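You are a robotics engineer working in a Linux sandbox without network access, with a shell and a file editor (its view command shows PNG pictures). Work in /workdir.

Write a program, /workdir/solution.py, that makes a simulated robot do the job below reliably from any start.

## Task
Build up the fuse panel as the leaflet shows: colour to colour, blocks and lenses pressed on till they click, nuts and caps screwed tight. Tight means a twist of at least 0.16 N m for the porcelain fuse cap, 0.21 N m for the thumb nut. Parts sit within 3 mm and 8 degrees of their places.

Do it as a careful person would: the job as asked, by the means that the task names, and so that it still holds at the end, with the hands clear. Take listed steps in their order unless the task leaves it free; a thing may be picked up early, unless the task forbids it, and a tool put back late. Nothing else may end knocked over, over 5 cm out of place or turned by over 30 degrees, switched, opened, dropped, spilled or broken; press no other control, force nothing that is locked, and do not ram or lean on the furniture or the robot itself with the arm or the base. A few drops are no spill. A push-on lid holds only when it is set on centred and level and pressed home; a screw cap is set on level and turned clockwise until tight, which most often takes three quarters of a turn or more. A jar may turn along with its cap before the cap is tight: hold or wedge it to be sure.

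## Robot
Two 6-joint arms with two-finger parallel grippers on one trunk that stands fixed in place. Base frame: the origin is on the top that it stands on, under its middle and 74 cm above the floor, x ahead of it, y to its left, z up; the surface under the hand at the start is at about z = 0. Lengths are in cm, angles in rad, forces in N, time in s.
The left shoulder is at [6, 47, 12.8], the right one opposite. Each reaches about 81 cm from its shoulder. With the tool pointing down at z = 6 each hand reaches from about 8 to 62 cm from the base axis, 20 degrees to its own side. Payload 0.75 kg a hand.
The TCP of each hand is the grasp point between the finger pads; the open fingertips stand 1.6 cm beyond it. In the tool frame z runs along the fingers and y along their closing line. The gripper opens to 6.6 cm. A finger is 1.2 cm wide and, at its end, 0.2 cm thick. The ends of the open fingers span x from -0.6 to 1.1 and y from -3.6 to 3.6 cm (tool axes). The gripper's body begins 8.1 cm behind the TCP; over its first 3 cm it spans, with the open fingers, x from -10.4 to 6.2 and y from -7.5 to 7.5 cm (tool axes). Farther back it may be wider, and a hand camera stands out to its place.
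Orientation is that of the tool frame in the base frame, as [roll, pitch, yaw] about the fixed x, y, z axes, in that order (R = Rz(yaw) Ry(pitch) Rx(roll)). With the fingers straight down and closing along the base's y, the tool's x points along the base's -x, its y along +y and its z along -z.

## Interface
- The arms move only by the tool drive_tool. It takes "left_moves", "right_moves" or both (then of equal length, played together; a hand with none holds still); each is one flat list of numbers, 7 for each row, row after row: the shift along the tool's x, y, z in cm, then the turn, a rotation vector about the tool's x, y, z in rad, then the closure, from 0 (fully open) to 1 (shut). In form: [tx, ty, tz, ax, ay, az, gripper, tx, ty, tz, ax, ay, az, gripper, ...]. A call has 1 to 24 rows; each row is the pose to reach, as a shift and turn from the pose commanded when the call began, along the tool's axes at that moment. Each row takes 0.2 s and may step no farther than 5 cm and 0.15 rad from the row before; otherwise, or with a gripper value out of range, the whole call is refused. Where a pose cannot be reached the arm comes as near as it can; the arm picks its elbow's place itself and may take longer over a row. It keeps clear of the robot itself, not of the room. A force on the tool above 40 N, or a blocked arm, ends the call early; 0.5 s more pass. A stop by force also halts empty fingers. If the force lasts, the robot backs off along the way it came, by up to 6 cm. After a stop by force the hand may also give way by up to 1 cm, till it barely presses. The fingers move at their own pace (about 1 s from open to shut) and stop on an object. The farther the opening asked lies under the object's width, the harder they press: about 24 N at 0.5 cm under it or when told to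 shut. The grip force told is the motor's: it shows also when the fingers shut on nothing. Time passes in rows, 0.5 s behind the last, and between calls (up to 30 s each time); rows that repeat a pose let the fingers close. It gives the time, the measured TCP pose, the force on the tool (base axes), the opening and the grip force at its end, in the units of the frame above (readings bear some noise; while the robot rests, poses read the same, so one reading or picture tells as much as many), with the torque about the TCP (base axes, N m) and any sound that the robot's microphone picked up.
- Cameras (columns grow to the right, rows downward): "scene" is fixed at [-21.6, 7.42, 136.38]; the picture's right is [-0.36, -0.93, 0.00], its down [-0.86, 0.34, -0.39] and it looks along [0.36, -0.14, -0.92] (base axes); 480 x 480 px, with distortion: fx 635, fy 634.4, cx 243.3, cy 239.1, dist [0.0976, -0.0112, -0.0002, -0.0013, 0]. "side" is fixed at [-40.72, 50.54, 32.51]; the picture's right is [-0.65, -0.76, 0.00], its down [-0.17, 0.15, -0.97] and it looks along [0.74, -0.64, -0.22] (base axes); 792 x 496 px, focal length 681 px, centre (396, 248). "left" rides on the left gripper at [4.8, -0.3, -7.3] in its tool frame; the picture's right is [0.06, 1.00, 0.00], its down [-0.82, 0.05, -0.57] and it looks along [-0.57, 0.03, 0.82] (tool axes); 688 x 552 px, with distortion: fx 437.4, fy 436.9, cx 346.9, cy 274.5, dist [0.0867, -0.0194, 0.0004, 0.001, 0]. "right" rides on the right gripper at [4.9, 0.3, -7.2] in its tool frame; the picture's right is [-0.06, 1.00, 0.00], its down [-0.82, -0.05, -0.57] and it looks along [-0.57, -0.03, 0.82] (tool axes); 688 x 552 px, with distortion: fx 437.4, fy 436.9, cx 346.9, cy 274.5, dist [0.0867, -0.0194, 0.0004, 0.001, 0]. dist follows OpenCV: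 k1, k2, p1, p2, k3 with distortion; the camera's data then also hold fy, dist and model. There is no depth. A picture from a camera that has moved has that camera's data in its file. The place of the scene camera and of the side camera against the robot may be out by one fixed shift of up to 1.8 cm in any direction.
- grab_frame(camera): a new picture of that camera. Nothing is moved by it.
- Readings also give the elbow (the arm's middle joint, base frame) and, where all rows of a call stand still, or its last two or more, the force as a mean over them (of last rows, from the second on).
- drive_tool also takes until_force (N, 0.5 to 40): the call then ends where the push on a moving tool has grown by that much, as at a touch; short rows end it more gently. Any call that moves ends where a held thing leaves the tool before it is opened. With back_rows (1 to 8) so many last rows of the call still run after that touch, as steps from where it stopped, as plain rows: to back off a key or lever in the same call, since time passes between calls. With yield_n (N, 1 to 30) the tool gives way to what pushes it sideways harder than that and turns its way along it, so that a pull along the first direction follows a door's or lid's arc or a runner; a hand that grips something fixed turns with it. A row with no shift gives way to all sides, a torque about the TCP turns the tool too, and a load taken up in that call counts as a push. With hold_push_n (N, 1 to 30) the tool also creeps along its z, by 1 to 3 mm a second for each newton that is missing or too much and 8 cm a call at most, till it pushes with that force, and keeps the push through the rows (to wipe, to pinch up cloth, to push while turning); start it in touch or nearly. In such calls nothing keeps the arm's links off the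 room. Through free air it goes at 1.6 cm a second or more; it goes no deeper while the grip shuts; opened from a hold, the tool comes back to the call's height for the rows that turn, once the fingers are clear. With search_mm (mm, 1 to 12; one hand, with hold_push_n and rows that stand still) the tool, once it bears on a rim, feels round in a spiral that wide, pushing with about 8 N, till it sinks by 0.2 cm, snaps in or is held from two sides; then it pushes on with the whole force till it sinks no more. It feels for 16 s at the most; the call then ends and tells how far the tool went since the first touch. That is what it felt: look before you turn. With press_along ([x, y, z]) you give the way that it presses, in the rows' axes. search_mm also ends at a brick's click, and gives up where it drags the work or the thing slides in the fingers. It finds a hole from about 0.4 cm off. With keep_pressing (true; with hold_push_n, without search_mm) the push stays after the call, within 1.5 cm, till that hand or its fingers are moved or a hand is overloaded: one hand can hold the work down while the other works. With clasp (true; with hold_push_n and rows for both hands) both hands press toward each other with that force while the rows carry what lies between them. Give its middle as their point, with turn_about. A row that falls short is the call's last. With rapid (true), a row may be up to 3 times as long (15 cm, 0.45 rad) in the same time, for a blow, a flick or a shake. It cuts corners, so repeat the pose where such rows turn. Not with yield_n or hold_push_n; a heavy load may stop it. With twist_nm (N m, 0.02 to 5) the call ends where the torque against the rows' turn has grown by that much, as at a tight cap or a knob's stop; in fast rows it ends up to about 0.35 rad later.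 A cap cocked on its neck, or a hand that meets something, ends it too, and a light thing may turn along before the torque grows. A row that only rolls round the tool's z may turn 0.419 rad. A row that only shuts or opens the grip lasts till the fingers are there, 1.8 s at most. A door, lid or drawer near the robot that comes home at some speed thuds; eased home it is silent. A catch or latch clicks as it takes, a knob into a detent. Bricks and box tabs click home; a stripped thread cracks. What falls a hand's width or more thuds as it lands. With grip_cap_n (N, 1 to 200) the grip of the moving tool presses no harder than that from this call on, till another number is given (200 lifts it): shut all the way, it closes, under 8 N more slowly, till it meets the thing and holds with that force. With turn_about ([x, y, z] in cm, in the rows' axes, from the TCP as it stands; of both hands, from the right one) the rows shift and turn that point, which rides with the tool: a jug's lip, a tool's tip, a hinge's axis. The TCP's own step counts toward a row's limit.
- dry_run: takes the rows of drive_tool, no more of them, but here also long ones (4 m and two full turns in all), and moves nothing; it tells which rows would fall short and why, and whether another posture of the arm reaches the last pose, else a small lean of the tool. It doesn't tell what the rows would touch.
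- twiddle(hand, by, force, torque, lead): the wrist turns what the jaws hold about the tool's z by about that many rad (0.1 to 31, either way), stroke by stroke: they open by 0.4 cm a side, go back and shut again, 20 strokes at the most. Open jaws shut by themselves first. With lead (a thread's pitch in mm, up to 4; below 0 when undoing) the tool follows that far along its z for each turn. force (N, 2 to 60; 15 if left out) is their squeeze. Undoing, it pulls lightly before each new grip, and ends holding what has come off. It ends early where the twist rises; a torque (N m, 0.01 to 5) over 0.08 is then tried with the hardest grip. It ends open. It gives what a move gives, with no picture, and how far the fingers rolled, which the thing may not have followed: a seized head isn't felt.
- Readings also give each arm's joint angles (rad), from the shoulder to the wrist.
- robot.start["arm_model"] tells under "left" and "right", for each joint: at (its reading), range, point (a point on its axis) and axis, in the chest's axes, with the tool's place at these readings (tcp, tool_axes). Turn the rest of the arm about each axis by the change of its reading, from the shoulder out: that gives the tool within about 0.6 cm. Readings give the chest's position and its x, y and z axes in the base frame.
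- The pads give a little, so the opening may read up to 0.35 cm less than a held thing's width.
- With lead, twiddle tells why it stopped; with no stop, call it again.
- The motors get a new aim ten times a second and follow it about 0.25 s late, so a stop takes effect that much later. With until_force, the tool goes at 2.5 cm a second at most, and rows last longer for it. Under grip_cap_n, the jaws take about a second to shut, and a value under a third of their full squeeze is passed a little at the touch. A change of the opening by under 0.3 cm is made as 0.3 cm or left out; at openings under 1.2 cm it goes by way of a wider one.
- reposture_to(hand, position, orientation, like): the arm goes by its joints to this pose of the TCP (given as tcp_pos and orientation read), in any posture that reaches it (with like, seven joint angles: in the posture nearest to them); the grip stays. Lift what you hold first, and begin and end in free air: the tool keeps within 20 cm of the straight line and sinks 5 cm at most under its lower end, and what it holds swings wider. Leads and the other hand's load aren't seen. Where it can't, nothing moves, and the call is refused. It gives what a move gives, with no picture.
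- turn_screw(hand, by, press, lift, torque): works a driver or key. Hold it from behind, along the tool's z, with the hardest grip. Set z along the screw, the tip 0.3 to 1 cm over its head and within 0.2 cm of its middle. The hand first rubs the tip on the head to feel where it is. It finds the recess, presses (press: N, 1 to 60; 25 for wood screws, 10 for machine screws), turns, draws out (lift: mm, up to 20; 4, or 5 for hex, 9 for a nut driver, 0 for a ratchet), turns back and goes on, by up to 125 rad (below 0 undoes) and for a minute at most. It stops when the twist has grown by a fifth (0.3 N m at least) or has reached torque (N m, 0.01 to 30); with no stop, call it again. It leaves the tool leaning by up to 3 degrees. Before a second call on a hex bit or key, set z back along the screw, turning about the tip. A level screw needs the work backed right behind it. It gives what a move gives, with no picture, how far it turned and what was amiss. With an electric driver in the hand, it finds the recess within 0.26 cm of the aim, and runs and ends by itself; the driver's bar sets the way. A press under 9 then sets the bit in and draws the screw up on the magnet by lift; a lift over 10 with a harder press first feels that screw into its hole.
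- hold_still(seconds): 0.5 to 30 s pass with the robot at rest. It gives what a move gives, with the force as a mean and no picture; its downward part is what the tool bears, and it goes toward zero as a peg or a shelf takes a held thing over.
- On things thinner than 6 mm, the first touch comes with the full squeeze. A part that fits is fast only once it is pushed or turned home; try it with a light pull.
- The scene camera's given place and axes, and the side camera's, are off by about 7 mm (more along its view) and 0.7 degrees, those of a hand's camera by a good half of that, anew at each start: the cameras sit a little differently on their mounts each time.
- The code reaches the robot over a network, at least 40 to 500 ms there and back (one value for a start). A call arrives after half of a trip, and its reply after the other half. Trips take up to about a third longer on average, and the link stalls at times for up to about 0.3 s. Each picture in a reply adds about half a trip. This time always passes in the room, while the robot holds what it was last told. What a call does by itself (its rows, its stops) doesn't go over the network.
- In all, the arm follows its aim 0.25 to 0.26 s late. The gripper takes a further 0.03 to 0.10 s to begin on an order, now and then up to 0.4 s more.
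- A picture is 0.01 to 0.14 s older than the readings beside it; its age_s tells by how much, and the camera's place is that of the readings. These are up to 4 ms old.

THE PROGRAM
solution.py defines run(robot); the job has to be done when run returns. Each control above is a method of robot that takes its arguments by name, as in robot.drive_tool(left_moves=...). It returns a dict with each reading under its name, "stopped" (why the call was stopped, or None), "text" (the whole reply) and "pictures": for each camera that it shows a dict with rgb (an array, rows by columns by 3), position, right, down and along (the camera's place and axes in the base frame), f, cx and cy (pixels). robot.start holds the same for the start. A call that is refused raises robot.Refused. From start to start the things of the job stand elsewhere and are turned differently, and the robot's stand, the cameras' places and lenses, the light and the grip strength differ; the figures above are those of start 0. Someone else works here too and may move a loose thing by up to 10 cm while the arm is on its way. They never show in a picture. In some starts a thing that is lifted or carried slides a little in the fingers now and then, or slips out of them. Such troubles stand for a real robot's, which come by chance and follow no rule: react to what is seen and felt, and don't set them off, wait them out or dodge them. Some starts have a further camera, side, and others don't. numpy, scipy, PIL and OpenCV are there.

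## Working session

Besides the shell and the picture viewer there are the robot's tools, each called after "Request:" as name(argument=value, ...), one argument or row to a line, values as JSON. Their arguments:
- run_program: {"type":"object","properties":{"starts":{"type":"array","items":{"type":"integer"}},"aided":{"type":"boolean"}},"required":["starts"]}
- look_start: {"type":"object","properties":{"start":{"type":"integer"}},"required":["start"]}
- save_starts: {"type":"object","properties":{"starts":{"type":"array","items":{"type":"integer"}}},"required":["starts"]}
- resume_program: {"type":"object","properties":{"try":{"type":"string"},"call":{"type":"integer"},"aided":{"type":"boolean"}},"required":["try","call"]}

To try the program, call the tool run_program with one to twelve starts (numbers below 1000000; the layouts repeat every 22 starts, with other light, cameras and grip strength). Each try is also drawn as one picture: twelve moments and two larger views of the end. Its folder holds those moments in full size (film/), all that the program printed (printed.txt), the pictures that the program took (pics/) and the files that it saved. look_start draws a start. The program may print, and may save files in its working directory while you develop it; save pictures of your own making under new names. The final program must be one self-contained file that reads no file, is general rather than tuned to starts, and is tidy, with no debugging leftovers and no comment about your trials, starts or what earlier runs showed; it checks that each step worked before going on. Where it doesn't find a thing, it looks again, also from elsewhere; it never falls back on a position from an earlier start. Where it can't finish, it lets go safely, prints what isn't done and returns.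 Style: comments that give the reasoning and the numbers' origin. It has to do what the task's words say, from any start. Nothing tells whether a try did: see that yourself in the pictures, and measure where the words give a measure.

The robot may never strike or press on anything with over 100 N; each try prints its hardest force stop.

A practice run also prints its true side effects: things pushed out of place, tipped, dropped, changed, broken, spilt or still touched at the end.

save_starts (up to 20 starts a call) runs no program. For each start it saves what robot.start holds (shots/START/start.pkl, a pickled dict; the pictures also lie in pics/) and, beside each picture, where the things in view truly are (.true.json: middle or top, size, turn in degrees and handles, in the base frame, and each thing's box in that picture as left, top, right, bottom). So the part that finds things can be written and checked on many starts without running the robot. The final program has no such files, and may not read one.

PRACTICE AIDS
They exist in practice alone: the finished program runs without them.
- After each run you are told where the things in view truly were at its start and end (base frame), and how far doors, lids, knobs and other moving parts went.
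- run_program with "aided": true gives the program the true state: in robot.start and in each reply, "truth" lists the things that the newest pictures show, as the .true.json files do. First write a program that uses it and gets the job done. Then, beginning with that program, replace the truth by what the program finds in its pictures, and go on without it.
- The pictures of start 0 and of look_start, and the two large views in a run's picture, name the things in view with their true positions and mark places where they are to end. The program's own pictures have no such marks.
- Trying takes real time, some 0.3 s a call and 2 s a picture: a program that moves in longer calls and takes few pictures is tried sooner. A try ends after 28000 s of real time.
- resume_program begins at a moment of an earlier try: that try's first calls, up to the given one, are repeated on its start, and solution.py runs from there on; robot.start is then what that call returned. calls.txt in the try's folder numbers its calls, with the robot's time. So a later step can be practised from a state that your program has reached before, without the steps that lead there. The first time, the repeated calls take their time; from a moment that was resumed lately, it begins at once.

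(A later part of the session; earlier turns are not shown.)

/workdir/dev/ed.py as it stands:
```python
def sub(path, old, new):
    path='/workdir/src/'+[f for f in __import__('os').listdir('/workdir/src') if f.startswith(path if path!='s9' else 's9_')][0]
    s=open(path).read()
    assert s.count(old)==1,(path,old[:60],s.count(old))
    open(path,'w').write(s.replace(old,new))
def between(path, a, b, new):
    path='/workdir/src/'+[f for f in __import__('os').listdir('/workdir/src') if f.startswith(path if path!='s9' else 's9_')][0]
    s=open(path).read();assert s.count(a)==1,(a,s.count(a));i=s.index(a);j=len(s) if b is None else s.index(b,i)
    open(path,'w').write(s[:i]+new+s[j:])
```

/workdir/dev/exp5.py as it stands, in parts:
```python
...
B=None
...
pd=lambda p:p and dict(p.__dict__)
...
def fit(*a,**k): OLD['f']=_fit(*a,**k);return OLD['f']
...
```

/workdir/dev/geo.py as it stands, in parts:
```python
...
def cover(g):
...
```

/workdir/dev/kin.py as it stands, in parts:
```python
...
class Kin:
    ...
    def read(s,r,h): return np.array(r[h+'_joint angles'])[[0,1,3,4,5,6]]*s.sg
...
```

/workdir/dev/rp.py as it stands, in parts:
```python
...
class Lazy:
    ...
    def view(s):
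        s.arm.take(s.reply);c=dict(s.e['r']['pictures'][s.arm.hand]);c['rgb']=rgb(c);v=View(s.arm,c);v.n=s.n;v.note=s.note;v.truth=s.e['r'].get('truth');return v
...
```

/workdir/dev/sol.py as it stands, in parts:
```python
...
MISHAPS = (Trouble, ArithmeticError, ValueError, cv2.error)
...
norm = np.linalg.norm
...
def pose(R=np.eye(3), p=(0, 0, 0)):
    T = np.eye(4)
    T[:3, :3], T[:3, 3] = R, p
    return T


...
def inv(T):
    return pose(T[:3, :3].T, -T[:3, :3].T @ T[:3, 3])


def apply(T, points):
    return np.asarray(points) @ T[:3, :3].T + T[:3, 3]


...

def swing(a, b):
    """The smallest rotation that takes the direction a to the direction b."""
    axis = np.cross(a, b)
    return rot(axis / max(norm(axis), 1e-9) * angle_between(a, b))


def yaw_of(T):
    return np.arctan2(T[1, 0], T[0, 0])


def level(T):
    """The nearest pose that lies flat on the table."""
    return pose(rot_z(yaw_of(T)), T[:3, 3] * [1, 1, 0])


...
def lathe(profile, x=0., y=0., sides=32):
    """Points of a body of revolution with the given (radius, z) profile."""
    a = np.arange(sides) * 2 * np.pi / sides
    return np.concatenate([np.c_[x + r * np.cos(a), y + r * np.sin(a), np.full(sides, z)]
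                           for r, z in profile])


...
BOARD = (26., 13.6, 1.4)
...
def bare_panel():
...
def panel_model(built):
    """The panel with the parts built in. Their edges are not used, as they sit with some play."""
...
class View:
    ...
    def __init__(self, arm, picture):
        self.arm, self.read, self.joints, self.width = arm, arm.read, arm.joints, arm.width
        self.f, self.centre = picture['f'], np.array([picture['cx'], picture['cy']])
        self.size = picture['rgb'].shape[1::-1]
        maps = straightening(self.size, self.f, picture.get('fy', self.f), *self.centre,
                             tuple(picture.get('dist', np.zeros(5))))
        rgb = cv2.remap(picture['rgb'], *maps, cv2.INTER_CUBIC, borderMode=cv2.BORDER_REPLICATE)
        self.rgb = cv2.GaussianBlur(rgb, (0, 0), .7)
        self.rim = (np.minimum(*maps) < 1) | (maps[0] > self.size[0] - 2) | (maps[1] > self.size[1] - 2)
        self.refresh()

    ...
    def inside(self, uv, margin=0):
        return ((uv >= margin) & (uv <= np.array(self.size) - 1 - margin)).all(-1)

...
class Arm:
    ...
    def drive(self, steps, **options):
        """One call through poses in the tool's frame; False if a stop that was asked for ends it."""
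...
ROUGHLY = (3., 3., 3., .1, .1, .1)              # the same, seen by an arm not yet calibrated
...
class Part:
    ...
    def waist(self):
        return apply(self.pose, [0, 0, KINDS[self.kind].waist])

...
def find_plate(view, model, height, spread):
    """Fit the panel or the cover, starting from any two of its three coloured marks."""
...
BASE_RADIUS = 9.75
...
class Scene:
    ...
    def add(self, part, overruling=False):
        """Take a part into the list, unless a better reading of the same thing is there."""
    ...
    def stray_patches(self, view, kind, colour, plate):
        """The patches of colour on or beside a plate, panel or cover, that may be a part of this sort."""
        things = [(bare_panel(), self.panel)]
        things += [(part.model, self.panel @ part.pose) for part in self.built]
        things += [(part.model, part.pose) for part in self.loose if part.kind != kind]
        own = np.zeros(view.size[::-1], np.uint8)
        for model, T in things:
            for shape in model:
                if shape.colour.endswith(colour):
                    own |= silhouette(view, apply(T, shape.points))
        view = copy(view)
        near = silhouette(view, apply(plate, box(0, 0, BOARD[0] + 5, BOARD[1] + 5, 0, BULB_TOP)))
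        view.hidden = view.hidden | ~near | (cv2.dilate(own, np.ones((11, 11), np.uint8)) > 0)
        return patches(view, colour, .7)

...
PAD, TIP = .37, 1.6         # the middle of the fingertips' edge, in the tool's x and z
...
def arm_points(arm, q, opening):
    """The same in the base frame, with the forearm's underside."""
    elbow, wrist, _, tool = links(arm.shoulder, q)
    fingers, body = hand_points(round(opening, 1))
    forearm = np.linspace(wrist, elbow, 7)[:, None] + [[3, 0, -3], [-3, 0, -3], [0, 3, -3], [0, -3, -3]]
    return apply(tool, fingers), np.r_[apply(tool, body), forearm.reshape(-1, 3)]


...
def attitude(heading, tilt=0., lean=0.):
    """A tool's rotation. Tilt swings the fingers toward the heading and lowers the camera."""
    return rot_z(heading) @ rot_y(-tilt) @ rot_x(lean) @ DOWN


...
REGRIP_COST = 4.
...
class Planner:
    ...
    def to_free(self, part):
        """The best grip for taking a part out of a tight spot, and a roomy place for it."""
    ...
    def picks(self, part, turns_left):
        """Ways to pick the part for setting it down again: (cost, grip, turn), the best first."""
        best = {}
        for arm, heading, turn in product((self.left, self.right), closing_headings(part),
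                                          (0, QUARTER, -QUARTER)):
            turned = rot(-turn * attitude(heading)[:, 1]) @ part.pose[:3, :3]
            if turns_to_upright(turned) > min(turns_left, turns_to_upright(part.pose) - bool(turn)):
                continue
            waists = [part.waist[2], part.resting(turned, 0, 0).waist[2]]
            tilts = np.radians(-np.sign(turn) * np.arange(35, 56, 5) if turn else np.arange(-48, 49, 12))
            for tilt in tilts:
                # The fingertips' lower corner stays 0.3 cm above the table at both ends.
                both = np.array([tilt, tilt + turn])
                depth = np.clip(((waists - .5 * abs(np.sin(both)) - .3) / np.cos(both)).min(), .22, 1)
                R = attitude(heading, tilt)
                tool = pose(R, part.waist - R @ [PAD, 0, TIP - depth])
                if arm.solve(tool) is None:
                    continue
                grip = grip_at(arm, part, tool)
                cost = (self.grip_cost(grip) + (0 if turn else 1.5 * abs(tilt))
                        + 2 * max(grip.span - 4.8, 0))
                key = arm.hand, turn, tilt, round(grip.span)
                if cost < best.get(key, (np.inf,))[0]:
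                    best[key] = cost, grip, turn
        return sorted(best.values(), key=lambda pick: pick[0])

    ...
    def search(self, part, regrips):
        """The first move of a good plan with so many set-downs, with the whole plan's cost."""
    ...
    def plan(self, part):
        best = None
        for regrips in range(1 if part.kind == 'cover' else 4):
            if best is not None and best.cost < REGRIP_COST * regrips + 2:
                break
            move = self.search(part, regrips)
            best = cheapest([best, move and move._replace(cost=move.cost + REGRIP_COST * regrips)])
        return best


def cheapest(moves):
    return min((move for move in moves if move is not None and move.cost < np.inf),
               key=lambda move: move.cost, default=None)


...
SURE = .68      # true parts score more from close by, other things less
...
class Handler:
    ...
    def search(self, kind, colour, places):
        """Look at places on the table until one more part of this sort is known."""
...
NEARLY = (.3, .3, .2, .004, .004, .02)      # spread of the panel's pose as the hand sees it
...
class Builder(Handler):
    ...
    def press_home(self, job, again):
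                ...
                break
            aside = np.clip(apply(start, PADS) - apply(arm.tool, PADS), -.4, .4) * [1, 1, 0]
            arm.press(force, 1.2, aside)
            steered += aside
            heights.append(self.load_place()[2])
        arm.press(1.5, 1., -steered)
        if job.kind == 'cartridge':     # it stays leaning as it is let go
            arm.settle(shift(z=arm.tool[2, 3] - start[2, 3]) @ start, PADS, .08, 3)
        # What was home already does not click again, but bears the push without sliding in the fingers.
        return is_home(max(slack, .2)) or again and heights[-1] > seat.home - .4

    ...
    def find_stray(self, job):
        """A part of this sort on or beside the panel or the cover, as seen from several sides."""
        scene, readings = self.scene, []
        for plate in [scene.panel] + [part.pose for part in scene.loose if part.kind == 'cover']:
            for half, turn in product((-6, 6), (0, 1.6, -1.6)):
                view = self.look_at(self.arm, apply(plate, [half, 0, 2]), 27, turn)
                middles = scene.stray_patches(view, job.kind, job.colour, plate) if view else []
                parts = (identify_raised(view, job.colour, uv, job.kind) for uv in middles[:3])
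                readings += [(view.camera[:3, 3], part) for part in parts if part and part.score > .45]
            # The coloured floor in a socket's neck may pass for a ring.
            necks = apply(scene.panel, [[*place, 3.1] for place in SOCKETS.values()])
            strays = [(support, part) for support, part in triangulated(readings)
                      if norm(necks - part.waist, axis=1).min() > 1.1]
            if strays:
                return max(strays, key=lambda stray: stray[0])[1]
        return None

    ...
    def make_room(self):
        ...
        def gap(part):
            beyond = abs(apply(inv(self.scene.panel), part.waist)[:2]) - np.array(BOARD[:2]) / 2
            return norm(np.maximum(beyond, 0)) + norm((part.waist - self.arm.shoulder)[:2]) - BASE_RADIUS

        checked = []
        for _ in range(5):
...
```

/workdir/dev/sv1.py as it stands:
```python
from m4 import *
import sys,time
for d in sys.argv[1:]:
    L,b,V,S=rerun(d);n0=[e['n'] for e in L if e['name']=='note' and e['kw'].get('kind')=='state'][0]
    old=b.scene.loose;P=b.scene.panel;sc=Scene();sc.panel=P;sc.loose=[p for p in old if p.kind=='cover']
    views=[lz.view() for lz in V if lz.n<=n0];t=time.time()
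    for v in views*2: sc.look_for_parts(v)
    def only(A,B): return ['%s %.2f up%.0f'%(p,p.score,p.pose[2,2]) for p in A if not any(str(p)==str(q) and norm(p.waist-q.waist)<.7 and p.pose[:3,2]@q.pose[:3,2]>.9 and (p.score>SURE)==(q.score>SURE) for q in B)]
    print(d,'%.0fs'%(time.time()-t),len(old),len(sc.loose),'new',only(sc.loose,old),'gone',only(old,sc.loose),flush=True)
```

```bash
cd /workdir/dev; cat build.py; cat mk.sh; cat ed.py; cat st5.py; cat exp5.py | head -120
```

```text
import sys,glob,os
os.chdir('/workdir')
core=''.join(open(f).read() for f in sorted(glob.glob('src/s*.py')))
open('dev/sol.py','w').write(core)
if len(sys.argv)>1:
    extra=''.join('\n\n'+open('dev/'+f).read() for f in sys.argv[1:] if f!='final')
    open('solution.py','w').write(core+extra)
cd /workdir/dev && python3 build.py log.py state.py "$@" && cd .. && python3 -c "import solution" && echo built
def sub(path, old, new):
    path='/workdir/src/'+[f for f in __import__('os').listdir('/workdir/src') if f.startswith(path if path!='s9' else 's9_')][0]
    s=open(path).read()
    assert s.count(old)==1,(path,old[:60],s.count(old))
    open(path,'w').write(s.replace(old,new))
def between(path, a, b, new):
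    path='/workdir/src/'+[f for f in __import__('os').listdir('/workdir/src') if f.startswith(path if path!='s9' else 's9_')][0]
    s=open(path).read();assert s.count(a)==1,(a,s.count(a));i=s.index(a);j=len(s) if b is None else s.index(b,i)
    open(path,'w').write(s[:i]+new+s[j:])
from m4 import *
import re
def cases(runs):
    for d in runs:
        L,b,V,S=rerun(d);seen=set()
        for e in L:
            if e['name']=='note' and e['kw'].get('kind')=='state': st=e['kw']['state']
            if e['name']=='note' and e['kw'].get('kind')=='say':
                t=e['kw']['text'];m=re.match(r"@@ job \('(\w+)', '(\w+)'",t)
                if m: job=m.groups()
                if t.startswith(' salvage'): n0=e['n']
                if t.startswith(' stray') and job not in seen:
                    load_state(b,st);seen.add(job)
                    yield d,e['n'],Job(*job,(0,0)),b,[lz for lz in V if n0<lz.n<=e['n']],[x for x in L if x['n']<=e['n'] and x['r'].get('truth')][-1]['r']['truth']
if __name__=='__main__':
  for d,n,job,b,V,tr in cases(['016_start%d'%s for s in (4,6,8,11,13,16)]+['015_start%d'%s for s in (0,1,2,3,5,7)]):
    if job.kind in('lens','nut'): continue
    plates=[b.scene.panel]*4+[p.pose for p in b.scene.loose if p.kind=='cover']*4;txt='';rd=[]
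    for lz,plate in zip(V,plates):
        v=lz.view();ms=b.scene.stray_patches(v,job.kind,job.colour,plate)
        ps=[identify_raised(v,job.colour,uv,job.kind) for uv in ms[:3]];ps=[p for p in ps if p and p.score>.4]
        neck=apply(b.scene.panel,[*SOCKETS[job.colour],3.5])
        txt+='%s|'%(','.join('%.2f%s'%(p.score,'n'*int(angle_between(p.waist-v.camera[:3,3],neck-v.camera[:3,3])<.045)) for p in ps))
        rd+=[(v.camera[:3,3],p) for p in ps if p.score>.45]
    necks=apply(b.scene.panel,[[*pl,3.1] for pl in SOCKETS.values()]);ss=[x for x in triangulated(rd) if norm(necks-x[1].waist,axis=1).min()>1.1];p=max(ss,key=lambda x:x[0])[1] if ss else None
    b.scene.loose=[o for o in b.scene.loose if (o.kind,o.colour)!=job[:2]];import time;t0=time.time();mv=p and Planner(b.scene,b.arms,None).to_free(p);txt=mv and '%s %.1f op %.1f/%.1f tipz %.1f %.1fs'%(mv.grip.arm.hand,mv.cost,mv.grip.opening,mv.grip.span,apply(mv.grip.tool,TIP*Z)[2],time.time()-t0)
    T=[t for t in tr if job.kind in t['name'] and job.colour in t['name']]
    print(d[2:],n,job.kind,txt,[(np.array(t['centre']),t['tilt']) for t in T],'->',p and (apply(p.pose,[0,0,KINDS[p.kind].height/2]),round(np.degrees(angle_between(p.pose[:3,2],Z)))))
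import traceback,re,os,glob,functools
np.set_printoptions(precision=2,suppress=True,linewidth=200)
B=None
def say(*a): B.robot.note(kind='say',text=' '.join(str(x) for x in a))
def extra(r): return ' | '.join(l for l in r['text'].split('\n') if 'out of reach' in l or not re.match(r'(clock|left|right|chest|stops so far)',l)).replace('(right hand): the ','').replace('stopped in row','STOP').replace('force on the tool changed by as much as was asked','force').split('; the commanded')[0]
def state(a):
    s=''
    if B.load is not None and B.load.grip.arm is a:
        p=inv(B.scene.panel)@a.tool@B.load.held.pose;s='part %s tilt %.1f'%(p[:3,3],np.degrees(np.arccos(min(p[2,2],1))))
    elif B.scene.panel is not None:
        p=inv(B.scene.panel)@a.tool;s='tips %s tilt %.1f'%(apply(p,TIP*Z),np.degrees(np.arccos(min(-p[2,2],1))))
    return '%s q6 %.3f F %s tw %.3f w %.2f/%.0f %s'%(s,a.joints[5],a.reply[a.hand+'_force'],a.twist,a.width,a.reply[a.hand+'_finger_force'],extra(a.reply))
def hook(cls,name,after=None,before=None):
    f=getattr(cls,name)
    @functools.wraps(f)
    def g(s,*a,**k):
        if before: before(s,*a,**k)
        r=f(s,*a,**k)
        if after: after(s,r,*a,**k)
        return r
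    setattr(cls,name,g)
VERB=[False]
for nm in ('slide','settle','press','set_opening'):
    hook(Arm,nm,lambda s,r,*a,nm=nm,**k:VERB[0] and say('  ',nm,*[('%.2f'%x) for x in a if np.isscalar(x)],k or '',state(s)))
hook(Builder,'turn_hand',lambda s,r,start,roll,speed,**k:k.get('twist_nm') and say('   stroke',state(s.arm)[:150],truth(JOB[0].kind,np.array(JOB[0].place))[0]))
JOB=[None];TW=[]
hook(Builder,'screw',None,lambda s,job,again:(JOB.__setitem__(0,job),verb(False)))
hook(Builder,'regrip',lambda s,r,*a:say('   hold',state(s.arm)))
hook(Builder,'fasten',lambda s,r,job,again=False:say(' fasten',job.kind,again,'->',r))
hook(Builder,'take_again',None,lambda s,job,part:(say(' take_again',job.kind),verb(True)))
hook(Builder,'salvage',lambda s,r,job:verb(False),lambda s,job:(say(' salvage',job.kind),verb(True)))
hook(Builder,'find_stray',lambda s,r,job:say(' stray',r and (str(r),apply(inv(s.scene.panel),r.waist),r.pose[:3,2],'%.2f'%r.score),'truth',truth(JOB[0].kind,np.zeros(2),16)))
hook(Handler,'empty_hands',lambda s,r:say(' empty_hands'))
hook(Builder,'build',None,lambda s,job:JOB.__setitem__(0,job))
hook(Arm,'drive',lambda s,r,*a,**k:TW.append('%.2f'%s.twist+('!'+s.reply['heard'] if s.reply.get('heard') else '')))
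hook(Builder,'tighten',lambda s,r,job,m:say('   tighten',r>m,'%.2f'%r,*TW,state(s.arm)),lambda s,job,m:TW.clear())
def verb(v): VERB[0]=v
hook(Builder,'install',lambda s,r,job:verb(False),lambda s,job:(dump(s,'install',job),verb(True)))
pd=lambda p:p and dict(p.__dict__)
hook(Handler,'inspect',lambda s,r,arm,part:say(' inspect',arm.hand,part,part.waist,'%.2f'%part.score,'->',r and (r.waist-part.waist,'%.2f up %.1f top %.1f'%(r.score,r.pose[2,2],r.top))),lambda s,arm,part:s.robot.note(kind='inspect',part=pd(part)))
hook(Handler,'choose',lambda s,r,k,c:say(' choose',r[0],'cost %.1f'%r[1].cost,r[1].grip.arm.hand,'tilt %.0f'%np.degrees(np.arccos(-r[1].grip.tool[2,2])),r[1].target and r[1].target.waist))
hook(Handler,'search',None,lambda s,k,c,p:say(' search',k,c,p[0]))
OLD={}
def refit0(s,view,behind='table'): OLD['h']=s.load.held;s.robot.note(kind='refit',held=pd(s.load.held),behind=behind,panel=s.scene.panel)
hook(Handler,'refit',lambda s,r,*a:say(' refit',r.pose[:3,3],difference(r.pose,OLD['h'].pose)[[0,2,4]]*[10,10,57],'%.2f w %.2f'%(r.score,s.load.grip.arm.width)),refit0)
hook(Builder,'take_aim',lambda s,r:say(' aim',difference(s.scene.panel,OLD['p'])*[10,10,10,57,57,57],'%.2f %d'%(OLD['f'].quality,OLD['f'].count)),lambda s:OLD.update(p=level(s.scene.panel)))
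_fit=fit
def fit(*a,**k): OLD['f']=_fit(*a,**k);return OLD['f']
def truth(kind,xy,far=3.2):
    T=B.arm.reply.get('truth') or [];tr=[t for t in T if t['name']=='fuse panel']
    if tr:
        TP=pose(rot_z(np.radians(tr[0]['yaw'])),[*tr[0]['centre'][:2],0])
        return [(apply(inv(TP),t['centre'])[:2]-xy,t['tilt'],t['foot_top_z']) for t in T if kind in t['name'] and norm(apply(inv(TP),t['centre'])[:2]-xy)<far],tr[0]['centre'][:2],tr[0]['yaw']
_sip=seen_in_place
def seen_in_place(view,panel,job):
    r=_sip(view,panel,job)
    B.robot.note(kind='seated',job=tuple(job),panel=panel,built=[pd(p) for p in B.scene.built]);B.arm.drive([np.eye(4)])
    say(' seated',job.kind,r.pose[:3,3]-[*job.place,SEATS[job.kind].home],'tilt %.1f q %.2f'%(np.degrees(np.arccos(min(r.pose[2,2],1))),r.score),sits_well(job,r),'truth',truth(job.kind,np.array(job.place)))
    return r
def trouble(s):
    if sys.exc_info()[1] is None and OLD.get('t'): say('TROUBLE',OLD.pop('t'));verb(False)
import sys
_ti=Trouble.__init__
def ti(s,m): _ti(s,m);B and (say('TROUBLE',m,[f.name for f in traceback.extract_stack()[-7:-1] if f.name!='g']),print('trouble:',m[:60]),verb(False))
Trouble.__init__=ti
def dump(b,label,job=None):
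    b.arm.drive([np.eye(4)])
    st=dump_state(b,label);st['job']=job and JOBS.index(job);st['label']=label
    st['load']=b.load and (pd(b.load.part),(b.load.grip.arm.hand,*b.load.grip[1:]),pd(b.load.held))
    os.makedirs('/workdir/states',exist_ok=True);r=b.arm.reply
    pickle.dump(st,open('/workdir/states/%.1f_%.2f_%.2f.pkl'%(r['clock'],*r['right_tcp_pos'][:2]),'wb'))
    say('@@',label,job and job[:2],'call',b.robot.n,'t',r['clock'])
def resume(robot):
    r=robot.start;key=np.array([r['clock'],*r['right_tcp_pos'][:2]])
    f=min(glob.glob('/workdir/states/*.pkl'),key=lambda f:norm(np.array(os.path.basename(f)[:-4].split('_'),float)-key));st=pickle.load(open(f,'rb'))
    r['pictures']={h:dict(right=X,down=Y,along=Z,position=Z) for h in('left','right')}
    b=Builder(robot);load_state(b,st);print('resumed',os.path.basename(f),key)
    for a in b.arms.values(): a.take(r)
    if st['load']: p,g,h=st['load'];b.load=Load(mkpart(p),Grip(b.arms[g[0]],*g[1:]),mkpart(h))
    return b,st
def run(robot):
    global B
    robot=Logged(robot);first=0
    try:
        if robot.start['clock']>0:
            B,st=resume(robot);first=st['job'];B.robot.note(kind='state',label='resumed',state=st)
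            if st['label']=='install':
                JOB[0]=JOBS[first]
                try: B.install(JOBS[first]);B.find_seated(JOBS[first]);first+=1
                except Trouble: pass
        else:
            B=Builder(robot);B.survey()
            say('survey',[(len(a.sightings),round(a.fingers.quality,2)) for a in B.arms.values()],B.scene.panel[:3,3],' '.join('%s %.2f,'%(p,p.score) for p in B.scene.loose))
        for job in JOBS[first:][:globals().get('COUNT',99)]:
            dump(B,'job',job)
            try: B.build(job)
            except Trouble as e:
                print('FAILED',job,e);say('FAILED',job)
                break
        globals().get('AFTER',lambda:0)()
        B.stand_down();print('clock',B.arm.reply['clock'],'calls',robot.n)
    except Exception: print(traceback.format_exc()[-900:])

hook(Arm,'drive',lambda s,r,*a,**k:'out of reach' in s.reply['text'] and say('  GUARD',s.hand,s.read[:3,3],s.joints,re.search(r'out of reach.*?(\(.*\))',s.reply['text'])[1]))
hook(Handler,'pick',lambda s,r,part,grip:say(' picked',part,r))
```

```bash
cd /workdir/dev; cat log.py state.py says.py; ls ../runs | tail -30; ls ../runs/016_start4
```

```text
import pickle,time,cv2
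class Logged:
    def __init__(s,robot):
        s.r=robot;s.Refused=robot.Refused;s.start=robot.start;s.n=0;s.f=open('log.pkl','wb');s.t0=time.time()
        s.dump('start',{},robot.start)
    def dump(s,name,kw,r):
        d={k:v for k,v in r.items() if k!='pictures'};d['pictures']={}
        for c,p in r.get('pictures',{}).items():
            d['pictures'][c]={k:v for k,v in p.items() if k!='rgb'}
            d['pictures'][c]['jpg']=cv2.imencode('.jpg',p['rgb'][:,:,::-1],[cv2.IMWRITE_JPEG_QUALITY,98,cv2.IMWRITE_JPEG_SAMPLING_FACTOR,cv2.IMWRITE_JPEG_SAMPLING_FACTOR_444])[1].tobytes()
        pickle.dump(dict(n=s.n,name=name,kw=kw,r=d,t=time.time()-s.t0),s.f);s.f.flush()
    def note(s,**kw): pickle.dump(dict(n=s.n,name='note',kw=kw,r={'pictures':{}},t=time.time()-s.t0),s.f);s.f.flush()
    def __getattr__(s,name):
        def call(**kw):
            r=getattr(s.r,name)(**kw);s.n+=1;s.dump(name,kw,r);return r
        return call
def load(d):
    L=[]
    with open(d+'/log.pkl','rb') as f:
        while True:
            try: L.append(pickle.load(f))
            except Exception: break
    return L
def rgb(p):
    import numpy as np
    return cv2.imdecode(np.frombuffer(p['jpg'],np.uint8),1)[:,:,::-1].copy()
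def dump_state(b,label):
    d={k:v for k,v in b.__dict__.items() if k not in('robot','arms','scene','arm','load')}
    part=lambda p:dict(p.__dict__)
    st=dict(arms={h:{k:(tuple(v) if k=='fingers' and v is not None else v) for k,v in a.__dict__.items() if k not in('robot','reply')} for h,a in b.arms.items()},
        panel=b.scene.panel,built=[part(p) for p in b.scene.built],loose=[part(p) for p in b.scene.loose],votes=__import__('zlib').compress(b.scene.votes.tobytes(),1),
        own={k:v for k,v in d.items() if isinstance(v,(int,float,str,np.ndarray))})
    b.robot.note(kind='state',label=label,state=st);return st
def mkpart(p): return Part(**{('top' if k=='screws' else k):v for k,v in p.items()})
def load_state(b,st):
    for h,a in b.arms.items():
        a.__dict__.update(st['arms'][h]);a.fingers=a.fingers and Fit(*a.fingers)
    b.scene.panel=st['panel'];b.scene.built=[mkpart(p) for p in st['built']];b.scene.loose=[mkpart(p) for p in st['loose']]
    b.scene.votes=np.frombuffer(__import__('zlib').decompress(st['votes']),np.int16).reshape(4,*GRID).copy();b.__dict__.update(st['own'])
import sys,re;from log import load
for d in sys.argv[1:]:
    print('#####',d)
    for e in load('../runs/'+d):
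        if e['name']=='note' and e['kw'].get('kind')=='say': print(e['n'],re.sub(r'right joints allow[^]]*\]( \| )?|np.float64','',e['kw']['text']))
012_start6
012_start7
012_start8
012_start9
013_start0
013_start4
014_start12
014_start13
014_start14
014_start15
014_start16
014_start17
014_start18
014_start19
014_start20
014_start21
014_start4
014_start9
015_start0
015_start1
015_start2
015_start3
015_start5
015_start7
016_start11
016_start13
016_start16
016_start4
016_start6
016_start8
calls.txt
film
film.png
log.pkl
pics
printed.txt
solution.py
```

```bash
cd /workdir/dev; cp -r ../src ../src_017pre; cat > e50.py <<'EOF'
from ed import *
sub('s9',"axis=1).min() > 1.1]","axis=1).min() > 1.3]")
sub('s7',"""            best = cheapest([best, move and move._replace(cost=move.cost + REGRIP_COST * regrips)])
        return best
""","""            best = cheapest([best, move and move._replace(cost=move.cost + REGRIP_COST * regrips)])
        if best is None and part.kind != 'cover':
            move = self.to_free(part)
            best = move and move._replace(cost=move.cost + REGRIP_COST * 4)
        return best
""")
EOF
PYTHONPATH=. python3 e50.py; python3 build.py; time python3 st5.py; awk 'length>103{print FILENAME": "FNR": "length}' ../src/*; python3 -m pyflakes sol.py 2>&1 | head
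```

```text
6_start4 570 cartridge None [(array([ 16.3, -11.8,   1.1]), 90)] -> (array([ 16.21, -11.97,   1.47]), 90)
6_start6 196 block right 1.7 op 3.9/2.1 tipz 0.7 0.1s [(array([ 45.8, -22. ,   1.2]), 90)] -> (array([ 45.47, -21.84,   1.25]), 90)
6_start8 177 block right -0.5 op 3.9/2.1 tipz 0.5 0.1s [(array([38.2, -6.5,  1. ]), 76)] -> (array([38.21, -6.85,  0.71]), 90)
6_start8 547 ring right -1.6 op 4.3/2.5 tipz 1.8 0.2s [(array([26.1, -9.2,  2.4]), 180)] -> (array([26.16, -9.56,  2.29]), 0)
6_start11 170 block right -0.1 op 3.9/2.1 tipz 1.8 0.1s [(array([35. , -8.2,  1.1]), 0)] -> (array([34.68, -8.71,  1.59]), 90)
6_start11 517 cartridge right -0.6 op 5.6/4.8 tipz 1.9 0.1s [(array([ 24.8, -10. ,   2.6]), 90)] -> (array([24.43, -9.79,  2.5 ]), 90)
6_start13 362 ring right -0.1 op 3.6/1.8 tipz 4.4 0.1s [(array([20.6, -3. ,  2.4]), 0)] -> (array([30.73, -8.5 ,  4.15]), 90)
6_start13 870 cartridge right -1.7 op 3.9/2.1 tipz 4.1 0.4s [(array([23.7, -6.7,  3.9]), 0)] -> (array([23.91, -6.71,  3.88]), 0)
6_start16 311 ring right -0.9 op 3.6/1.8 tipz 4.4 0.1s [(array([  9. , -15.9,   4.5]), 47)] -> (array([  8.64, -16.12,   4.57]), 90)
5_start0 163 block right -1.2 op 6.4/4.6 tipz 2.2 0.1s [(array([29.5, -3.5,  2.9]), 90)] -> (array([30.14, -3.45,  2.78]), 90)
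5_start0 274 ring None [(array([ 41.7, -15.7,   1.6]), 90)] -> None
5_start0 387 cartridge None [(array([37.9, -8.1,  1.4]), 89)] -> None
5_start1 187 block None [(array([ 35. , -13.8,   0.9]), 77)] -> None
5_start1 276 ring None [(array([ 20.5, -16.6,   2.4]), 180)] -> None
5_start1 411 cartridge right -1.7 op 3.9/2.1 tipz 5.8 0.4s [(array([  9.2, -22.2,   5.5]), 0)] -> (array([  9.16, -21.93,   5.63]), 0)
5_start2 191 block None [(array([ 41.6, -19.3,   1.2]), 90)] -> None
5_start2 270 ring right -0.9 op 3.6/1.8 tipz 4.1 0.1s [(array([ 25.2, -16.4,   4.5]), 40)] -> (array([ 25.05, -16.17,   4.29]), 90)
5_start2 402 cartridge right -0.0 op 2.9/2.1 tipz 2.7 0.1s [(array([ 20.8, -26.1,   2.6]), 90)] -> (array([ 20.51, -25.77,   2.86]), 90)
5_start3 360 ring None [(array([ 58.7, -47.1,   0.9]), 180)] -> None
5_start3 454 cartridge None [(array([ 29.4, -21.6,   1.4]), 91)] -> None
5_start5 281 ring right -1.1 op 4.3/2.5 tipz 1.8 0.2s [(array([ 26.4, -17.7,   2.4]), 0)] -> (array([ 25.81, -17.55,   2.31]), 0)
5_start5 392 cartridge right 2.4 op 6.6/4.8 tipz 2.2 0.0s [(array([ 25.4, -22.5,   2.6]), 90)] -> (array([ 24.78, -22.28,   2.8 ]), 90)
5_start7 184 block None [(array([20.9, -1.2,  2.3]), 90)] -> (array([20.63, -1.17,  2.16]), 90)
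5_start7 297 ring right -1.6 op 4.3/2.5 tipz 3.5 0.3s [(array([ 28.2, -15.9,   4. ]), 3)] -> (array([ 27.92, -15.92,   3.94]), 0)
5_start7 403 cartridge right -1.7 op 3.9/2.1 tipz 5.6 0.4s [(array([ 28.5, -18.2,   5.5]), 0)] -> (array([ 28.33, -18.17,   5.38]), 0)
../src/s3_vision.py: 86: 104
../src/s6_scene.py: 108: 106
../src/s7_motion.py: 34: 104
../src/s7_motion.py: 268: 105
../src/s9_building.py: 178: 104
../src/s9_building.py: 404: 105
python3.13: No module named pyflakes
real	0m18.332s
user	0m18.098s
sys	0m0.340s
```

```bash
cd /workdir/dev; sed -i 's/ss=\[x for x in triangulated(rd) if norm(necks-x\[1\].waist,axis=1).min()>1.1\]/ss=[x for x in triangulated(rd) if norm(necks-x[1].waist,axis=1).min()>1.1];job.kind=="ring" and print("   ",[("%.2f"%x[0],"%.2f"%x[1].score,"%.2f"%norm(necks-x[1].waist,axis=1).min()) for x in sorted(ss,key=lambda x:-x[0])[:6]])/' st5.py; python3 st5.py | grep -B1 " ring "
```

```text
    [('1.66', '0.89', '4.41'), ('1.62', '0.89', '4.41'), ('1.59', '0.89', '4.42'), ('1.54', '0.85', '4.42'), ('1.14', '0.89', '4.40'), ('1.11', '0.89', '4.41')]
6_start8 547 ring right -1.6 op 4.3/2.5 tipz 1.8 0.2s [(array([26.1, -9.2,  2.4]), 180)] -> (array([26.16, -9.56,  2.29]), 0)
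--
    [('0.43', '0.55', '1.15')]
6_start13 362 ring right -0.1 op 3.6/1.8 tipz 4.4 0.1s [(array([20.6, -3. ,  2.4]), 0)] -> (array([30.73, -8.5 ,  4.15]), 90)
--
    [('1.04', '0.74', '1.48'), ('0.95', '0.74', '1.52'), ('0.87', '0.74', '1.38'), ('0.78', '0.74', '1.99'), ('0.77', '0.64', '1.40'), ('0.61', '0.74', '1.48')]
6_start16 311 ring right -0.9 op 3.6/1.8 tipz 4.4 0.1s [(array([  9. , -15.9,   4.5]), 47)] -> (array([  8.64, -16.12,   4.57]), 90)
--
    []
5_start0 274 ring None [(array([ 41.7, -15.7,   1.6]), 90)] -> None
--
    []
5_start1 276 ring None [(array([ 20.5, -16.6,   2.4]), 180)] -> None
--
    [('0.74', '0.83', '1.33')]
5_start2 270 ring right -0.9 op 3.6/1.8 tipz 4.1 0.1s [(array([ 25.2, -16.4,   4.5]), 40)] -> (array([ 25.05, -16.17,   4.29]), 90)
--
    []
5_start3 360 ring None [(array([ 58.7, -47.1,   0.9]), 180)] -> None
--
    [('1.64', '0.86', '4.89'), ('1.35', '0.86', '4.84'), ('1.35', '0.86', '4.90'), ('1.33', '0.84', '4.89'), ('1.10', '0.86', '4.89'), ('1.10', '0.86', '4.88')]
5_start5 281 ring right -1.1 op 4.3/2.5 tipz 1.8 0.2s [(array([ 26.4, -17.7,   2.4]), 0)] -> (array([ 25.81, -17.55,   2.31]), 0)
--
    [('1.23', '0.84', '3.43'), ('0.93', '0.84', '3.45'), ('0.84', '0.84', '3.44'), ('0.69', '0.69', '3.43')]
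5_start7 297 ring right -1.6 op 4.3/2.5 tipz 3.5 0.3s [(array([ 28.2, -15.9,   4. ]), 3)] -> (array([ 27.92, -15.92,   3.94]), 0)
```

```bash
cd /workdir/dev; cat > e51.py <<'EOF'
from ed import *
sub('s9',"axis=1).min() > 1.3]","axis=1).min() > (1.1 if part.score > SURE else 2)]")
sub('s3',"""        self.rim = (np.minimum(*maps) < 1) | (maps[0] > self.size[0] - 2) | (maps[1] > self.size[1] - 2)
""","""        self.rim = ~self.inside(np.stack(maps, -1), 1)
""")
sub('s6','''"""The patches of colour on or beside a plate, panel or cover, that may be a part of this sort."""''','''"""The patches on or beside a plate, panel or cover, that may be a part of this sort."""''')
sub('s7',"""    forearm = np.linspace(wrist, elbow, 7)[:, None] + [[3, 0, -3], [-3, 0, -3], [0, 3, -3], [0, -3, -3]]
""","""    forearm = np.linspace(wrist, elbow, 7)[:, None] + 3 * (np.array([X, -X, Y, -Y]) - Z)
""")
sub('s7',"""            tilts = np.radians(-np.sign(turn) * np.arange(35, 56, 5) if turn else np.arange(-48, 49, 12))
            for tilt in tilts:
""","""            tilts = -np.sign(turn) * np.arange(35, 56, 5) if turn else np.arange(-48, 49, 12)
            for tilt in np.radians(tilts):
""")
sub('s9',"""        # What was home already does not click again, but bears the push without sliding in the fingers.
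""","""        # What was home already does not click again, but bears the push without sliding.
""")
sub('s9',"""            beyond = abs(apply(inv(self.scene.panel), part.waist)[:2]) - np.array(BOARD[:2]) / 2
            return norm(np.maximum(beyond, 0)) + norm((part.waist - self.arm.shoulder)[:2]) - BASE_RADIUS
""","""            beyond = abs(apply(inv(self.scene.panel), part.waist)[:2]) - np.array(BOARD[:2]) / 2
            from_base = norm((part.waist - self.arm.shoulder)[:2]) - BASE_RADIUS
            return norm(np.maximum(beyond, 0)) + from_base
""")
EOF
PYTHONPATH=. python3 e51.py; python3 build.py; awk 'length>100{print FILENAME": "FNR": "length}' ../src/* | wc -l;  awk 'length>100{print FILENAME": "FNR": "$0}' ../src/*
python3 - <<'EOF'
import ast,re
s=open('/workdir/dev/sol.py').read();t=ast.parse(s)
names=set()
for n in ast.walk(t):
    if isinstance(n,(ast.FunctionDef,ast.ClassDef)): names.add(n.name)
    if isinstance(n,ast.Name) and isinstance(n.ctx,ast.Store): names.add(n.id)
    if isinstance(n,ast.alias): names.add(n.asname or n.name)
    if isinstance(n,ast.Attribute) and isinstance(n.ctx,ast.Store): names.add(n.attr)
print([n for n in names if len(re.findall(r'\b'+re.escape(n)+r'\b',s))<2])
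EOF
```

```text
16
../src/s2_models.py: 132:         plate = [shape._replace(points=apply(cover.pose, shape.points), layer=(5, 6, 9)[shape.layer],
../src/s2_models.py: 155:     blade = [[.873, 0, 1.6], [.873, .132, 1.6], [-.13, 0, 1.586], [-3.05, .82, -6.5], [1.98, 2.7, -4]]
../src/s4_arm.py: 70:         """One call through poses in the tool's frame; False if a stop that was asked for ends it."""
../src/s4_arm.py: 181:         for corner in product((-.6, 0, .6), repeat=3):      # edges within a finger can mislead a fit
../src/s5_parts.py: 185:     """For each few of the readings (eye, part) whose sight lines meet: (support, the part there)."""
../src/s7_motion.py: 95:         runs = [[angle for angle, _ in run] for ok, run in groupby(zip(angles, free), lambda a: a[1])
../src/s7_motion.py: 272:                 depth = np.clip(((waists - .5 * abs(np.sin(both)) - .3) / np.cos(both)).min(), .22, 1)
../src/s7_motion.py: 289:         cost = (.25 * np.maximum(8 - room, 0) + .015 * np.hypot(x - part.waist[0], y - part.waist[1])
../src/s8_handling.py: 123:                     fits = filter(None, (find_plate(view, bare_panel(), 2.5, ROUGHLY) for view in own))
../src/s8_handling.py: 164:         self.search(part.kind, part.colour, [place[:2]] + list(lathe([(10, 0)], *place[:2], sides=5)))
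../src/s8_handling.py: 205:         """Look at one thing that a move relies on and that is not yet checked; False if there is none.
../src/s9_building.py: 110:         found = fit(view, panel_model(self.scene.built), level(self.scene.panel), NEARLY, (16, 8, 4),
../src/s9_building.py: 186:         """From the pose start, turn the hand about the pads' middle till its last joint is at roll."""
../src/s9_building.py: 210:         """Turn on in small steps till the wrist reads the twist wanted; the most that it kept up."""
../src/s9_building.py: 365:                 readings += [(view.camera[:3, 3], part) for part in parts if part and part.score > .45]
../src/s9_building.py: 401:         """Move a part from between the panel and the arm's base, before the cover narrows that gap."""
['swing', '__str__']
```

```bash
cd /workdir/dev; cat > e52.py <<'EOF'
from ed import *
between('s1',"def swing(a, b):","def yaw_of(T):","")
sub('s2',"""        plate = [shape._replace(points=apply(cover.pose, shape.points), layer=(5, 6, 9)[shape.layer],
                                colour='any' if shape.colour == 'table' else shape.colour)
                 for shape in cover.model]
""","""        plate = [s._replace(points=apply(cover.pose, s.points), layer=(5, 6, 9)[s.layer],
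                            colour='any' if s.colour == 'table' else s.colour)
                 for s in cover.model]
""")
sub('s2',"""    blade = [[.873, 0, 1.6], [.873, .132, 1.6], [-.13, 0, 1.586], [-3.05, .82, -6.5], [1.98, 2.7, -4]]
""","""    blade = [[.873, 0, 1.6], [.873, .132, 1.6], [-.13, 0, 1.586],
             [-3.05, .82, -6.5], [1.98, 2.7, -4]]
""")
sub('s4','''"""One call through poses in the tool's frame; False if a stop that was asked for ends it."""''','''"""One call through poses in the tool's frame; False if a stop asked for ends it."""''')
sub('s4',"""        for corner in product((-.6, 0, .6), repeat=3):      # edges within a finger can mislead a fit
""","""        for corner in product((-.6, 0, .6), repeat=3):      # edges within a finger can mislead
""")
sub('s5','''"""For each few of the readings (eye, part) whose sight lines meet: (support, the part there)."""''','''"""For any readings (eye, part) whose sight lines meet: (their support, the part there)."""''')
sub('s7',"""        runs = [[angle for angle, _ in run] for ok, run in groupby(zip(angles, free), lambda a: a[1])
                if ok]
""","""        runs = [[angle for angle, _ in run]
                for ok, run in groupby(zip(angles, free), lambda entry: entry[1]) if ok]
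""")
sub('s7',"""                depth = np.clip(((waists - .5 * abs(np.sin(both)) - .3) / np.cos(both)).min(), .22, 1)
                R = attitude(heading, tilt)
                tool = pose(R, part.waist - R @ [PAD, 0, TIP - depth])
""","""                depth = ((waists - .5 * abs(np.sin(both)) - .3) / np.cos(both)).min()
                R = attitude(heading, tilt)
                tool = pose(R, part.waist - R @ [PAD, 0, TIP - np.clip(depth, .22, 1)])
""")
sub('s7',"""        cost = (.25 * np.maximum(8 - room, 0) + .015 * np.hypot(x - part.waist[0], y - part.waist[1])
                + .1 * np.maximum(own - 52, 0) + .1 * np.maximum(26 - own, 0)
""","""        way = np.hypot(x - part.waist[0], y - part.waist[1])
        cost = (.25 * np.maximum(8 - room, 0) + .015 * way
                + .1 * np.maximum(own - 52, 0) + .1 * np.maximum(26 - own, 0)
""")
sub('s8',"""                    fits = filter(None, (find_plate(view, bare_panel(), 2.5, ROUGHLY) for view in own))
                    best = max(fits, key=lambda found: found.quality * found.count, default=None)
""","""                    fits = (find_plate(view, bare_panel(), 2.5, ROUGHLY) for view in own)
                    best = max(filter(None, fits), default=None,
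                               key=lambda found: found.quality * found.count)
""")
sub('s8',"""        self.search(part.kind, part.colour, [place[:2]] + list(lathe([(10, 0)], *place[:2], sides=5)))
""","""        self.search(part.kind, part.colour, [place[:2], *lathe([(10, 0)], *place[:2], sides=5)])
""")
sub('s8','''"""Look at one thing that a move relies on and that is not yet checked; False if there is none.''','''"""Look at one more thing that a move relies on; False if all are checked.''')
sub('s9',"""        found = fit(view, panel_model(self.scene.built), level(self.scene.panel), NEARLY, (16, 8, 4),
                    hidden=hidden, spacing=4)
""","""        found = fit(view, panel_model(self.scene.built), level(self.scene.panel), NEARLY,
                    (16, 8, 4), hidden=hidden, spacing=4)
""")
sub('s9','''"""From the pose start, turn the hand about the pads' middle till its last joint is at roll."""''','''"""Turn the hand from start about the pads' middle till its last joint is at roll."""''')
sub('s9','''"""Turn on in small steps till the wrist reads the twist wanted; the most that it kept up."""''','''"""Turn on in small steps till the wrist reads the twist wanted; the most it kept up."""''')
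sub('s9',"""                readings += [(view.camera[:3, 3], part) for part in parts if part and part.score > .45]
""","""                readings += [(view.camera[:3, 3], part) for part in parts
                             if part and part.score > .45]
""")
sub('s9','''"""Move a part from between the panel and the arm's base, before the cover narrows that gap."""''','''"""Move parts from between the panel and the arm's base, as the cover narrows that gap."""''')
EOF
PYTHONPATH=. python3 e52.py; python3 build.py; awk 'length>100{print FILENAME": "FNR": "$0}' ../src/*
# passive logger: the same calls to the robot as the plain program, with notes and states on the side
python3 - <<'EOF'
s=open('/workdir/dev/exp5.py').read()
s=s.replace("built=[pd(p) for p in B.scene.built]);B.arm.drive([np.eye(4)])","built=[pd(p) for p in B.scene.built])")
s=s.replace("    b.arm.drive([np.eye(4)])\n    st=dump_state","    st=dump_state")
s=s.replace("os.makedirs('/workdir/states',exist_ok=True);r=b.arm.reply","os.makedirs('/workdir/states',exist_ok=True);r=max((a.reply for a in b.arms.values()),key=lambda r:r['clock'])")
s=s.replace("except Trouble as e:\n                print('FAILED'","except MISHAPS as e:\n                print('FAILED'")
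open('/workdir/dev/exp8.py','w').write(s)
EOF
diff exp5.py exp8.py; sh mk.sh exp8.py
```

```text
57c57
<     B.robot.note(kind='seated',job=tuple(job),panel=panel,built=[pd(p) for p in B.scene.built]);B.arm.drive([np.eye(4)])
---
>     B.robot.note(kind='seated',job=tuple(job),panel=panel,built=[pd(p) for p in B.scene.built])
67d66
<     b.arm.drive([np.eye(4)])
70c69
<     os.makedirs('/workdir/states',exist_ok=True);r=b.arm.reply
---
>     os.makedirs('/workdir/states',exist_ok=True);r=max((a.reply for a in b.arms.values()),key=lambda r:r['clock'])
97c96
<             except Trouble as e:
---
>             except MISHAPS as e:
built
```

```bash
cd /workdir/dev; python3 - <<'EOF'
s=open('exp8.py').read()
s=s.replace("tr[0]['centre'][:2],tr[0]['yaw']\n","tr[0]['centre'][:2],tr[0]['yaw']\n    return ('',)\n")
open('exp8.py','w').write(s)
EOF
grep -n "truth" exp8.py | cut -c1-170; sh mk.sh exp8.py; python3 sv1.py 014_start4 2>&1 | tail -5; cp -r ../src ../src_017
```

```text
25:hook(Builder,'turn_hand',lambda s,r,start,roll,speed,**k:k.get('twist_nm') and say('   stroke',state(s.arm)[:150],truth(JOB[0].kind,np.array(JOB[0].place))[0]))
32:hook(Builder,'find_stray',lambda s,r,job:say(' stray',r and (str(r),apply(inv(s.scene.panel),r.waist),r.pose[:3,2],'%.2f'%r.score),'truth',truth(JOB[0].kind,np.zeros(2
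49:def truth(kind,xy,far=3.2):
50:    T=B.arm.reply.get('truth') or [];tr=[t for t in T if t['name']=='fuse panel']
59:    say(' seated',job.kind,r.pose[:3,3]-[*job.place,SEATS[job.kind].home],'tilt %.1f q %.2f'%(np.degrees(np.arccos(min(r.pose[2,2],1))),r.score),sits_well(job,r),'trut
built
014_start4 12s 19 19 new ['blue block 0.63 up-0'] gone ['blue ring 0.59 up1']
```

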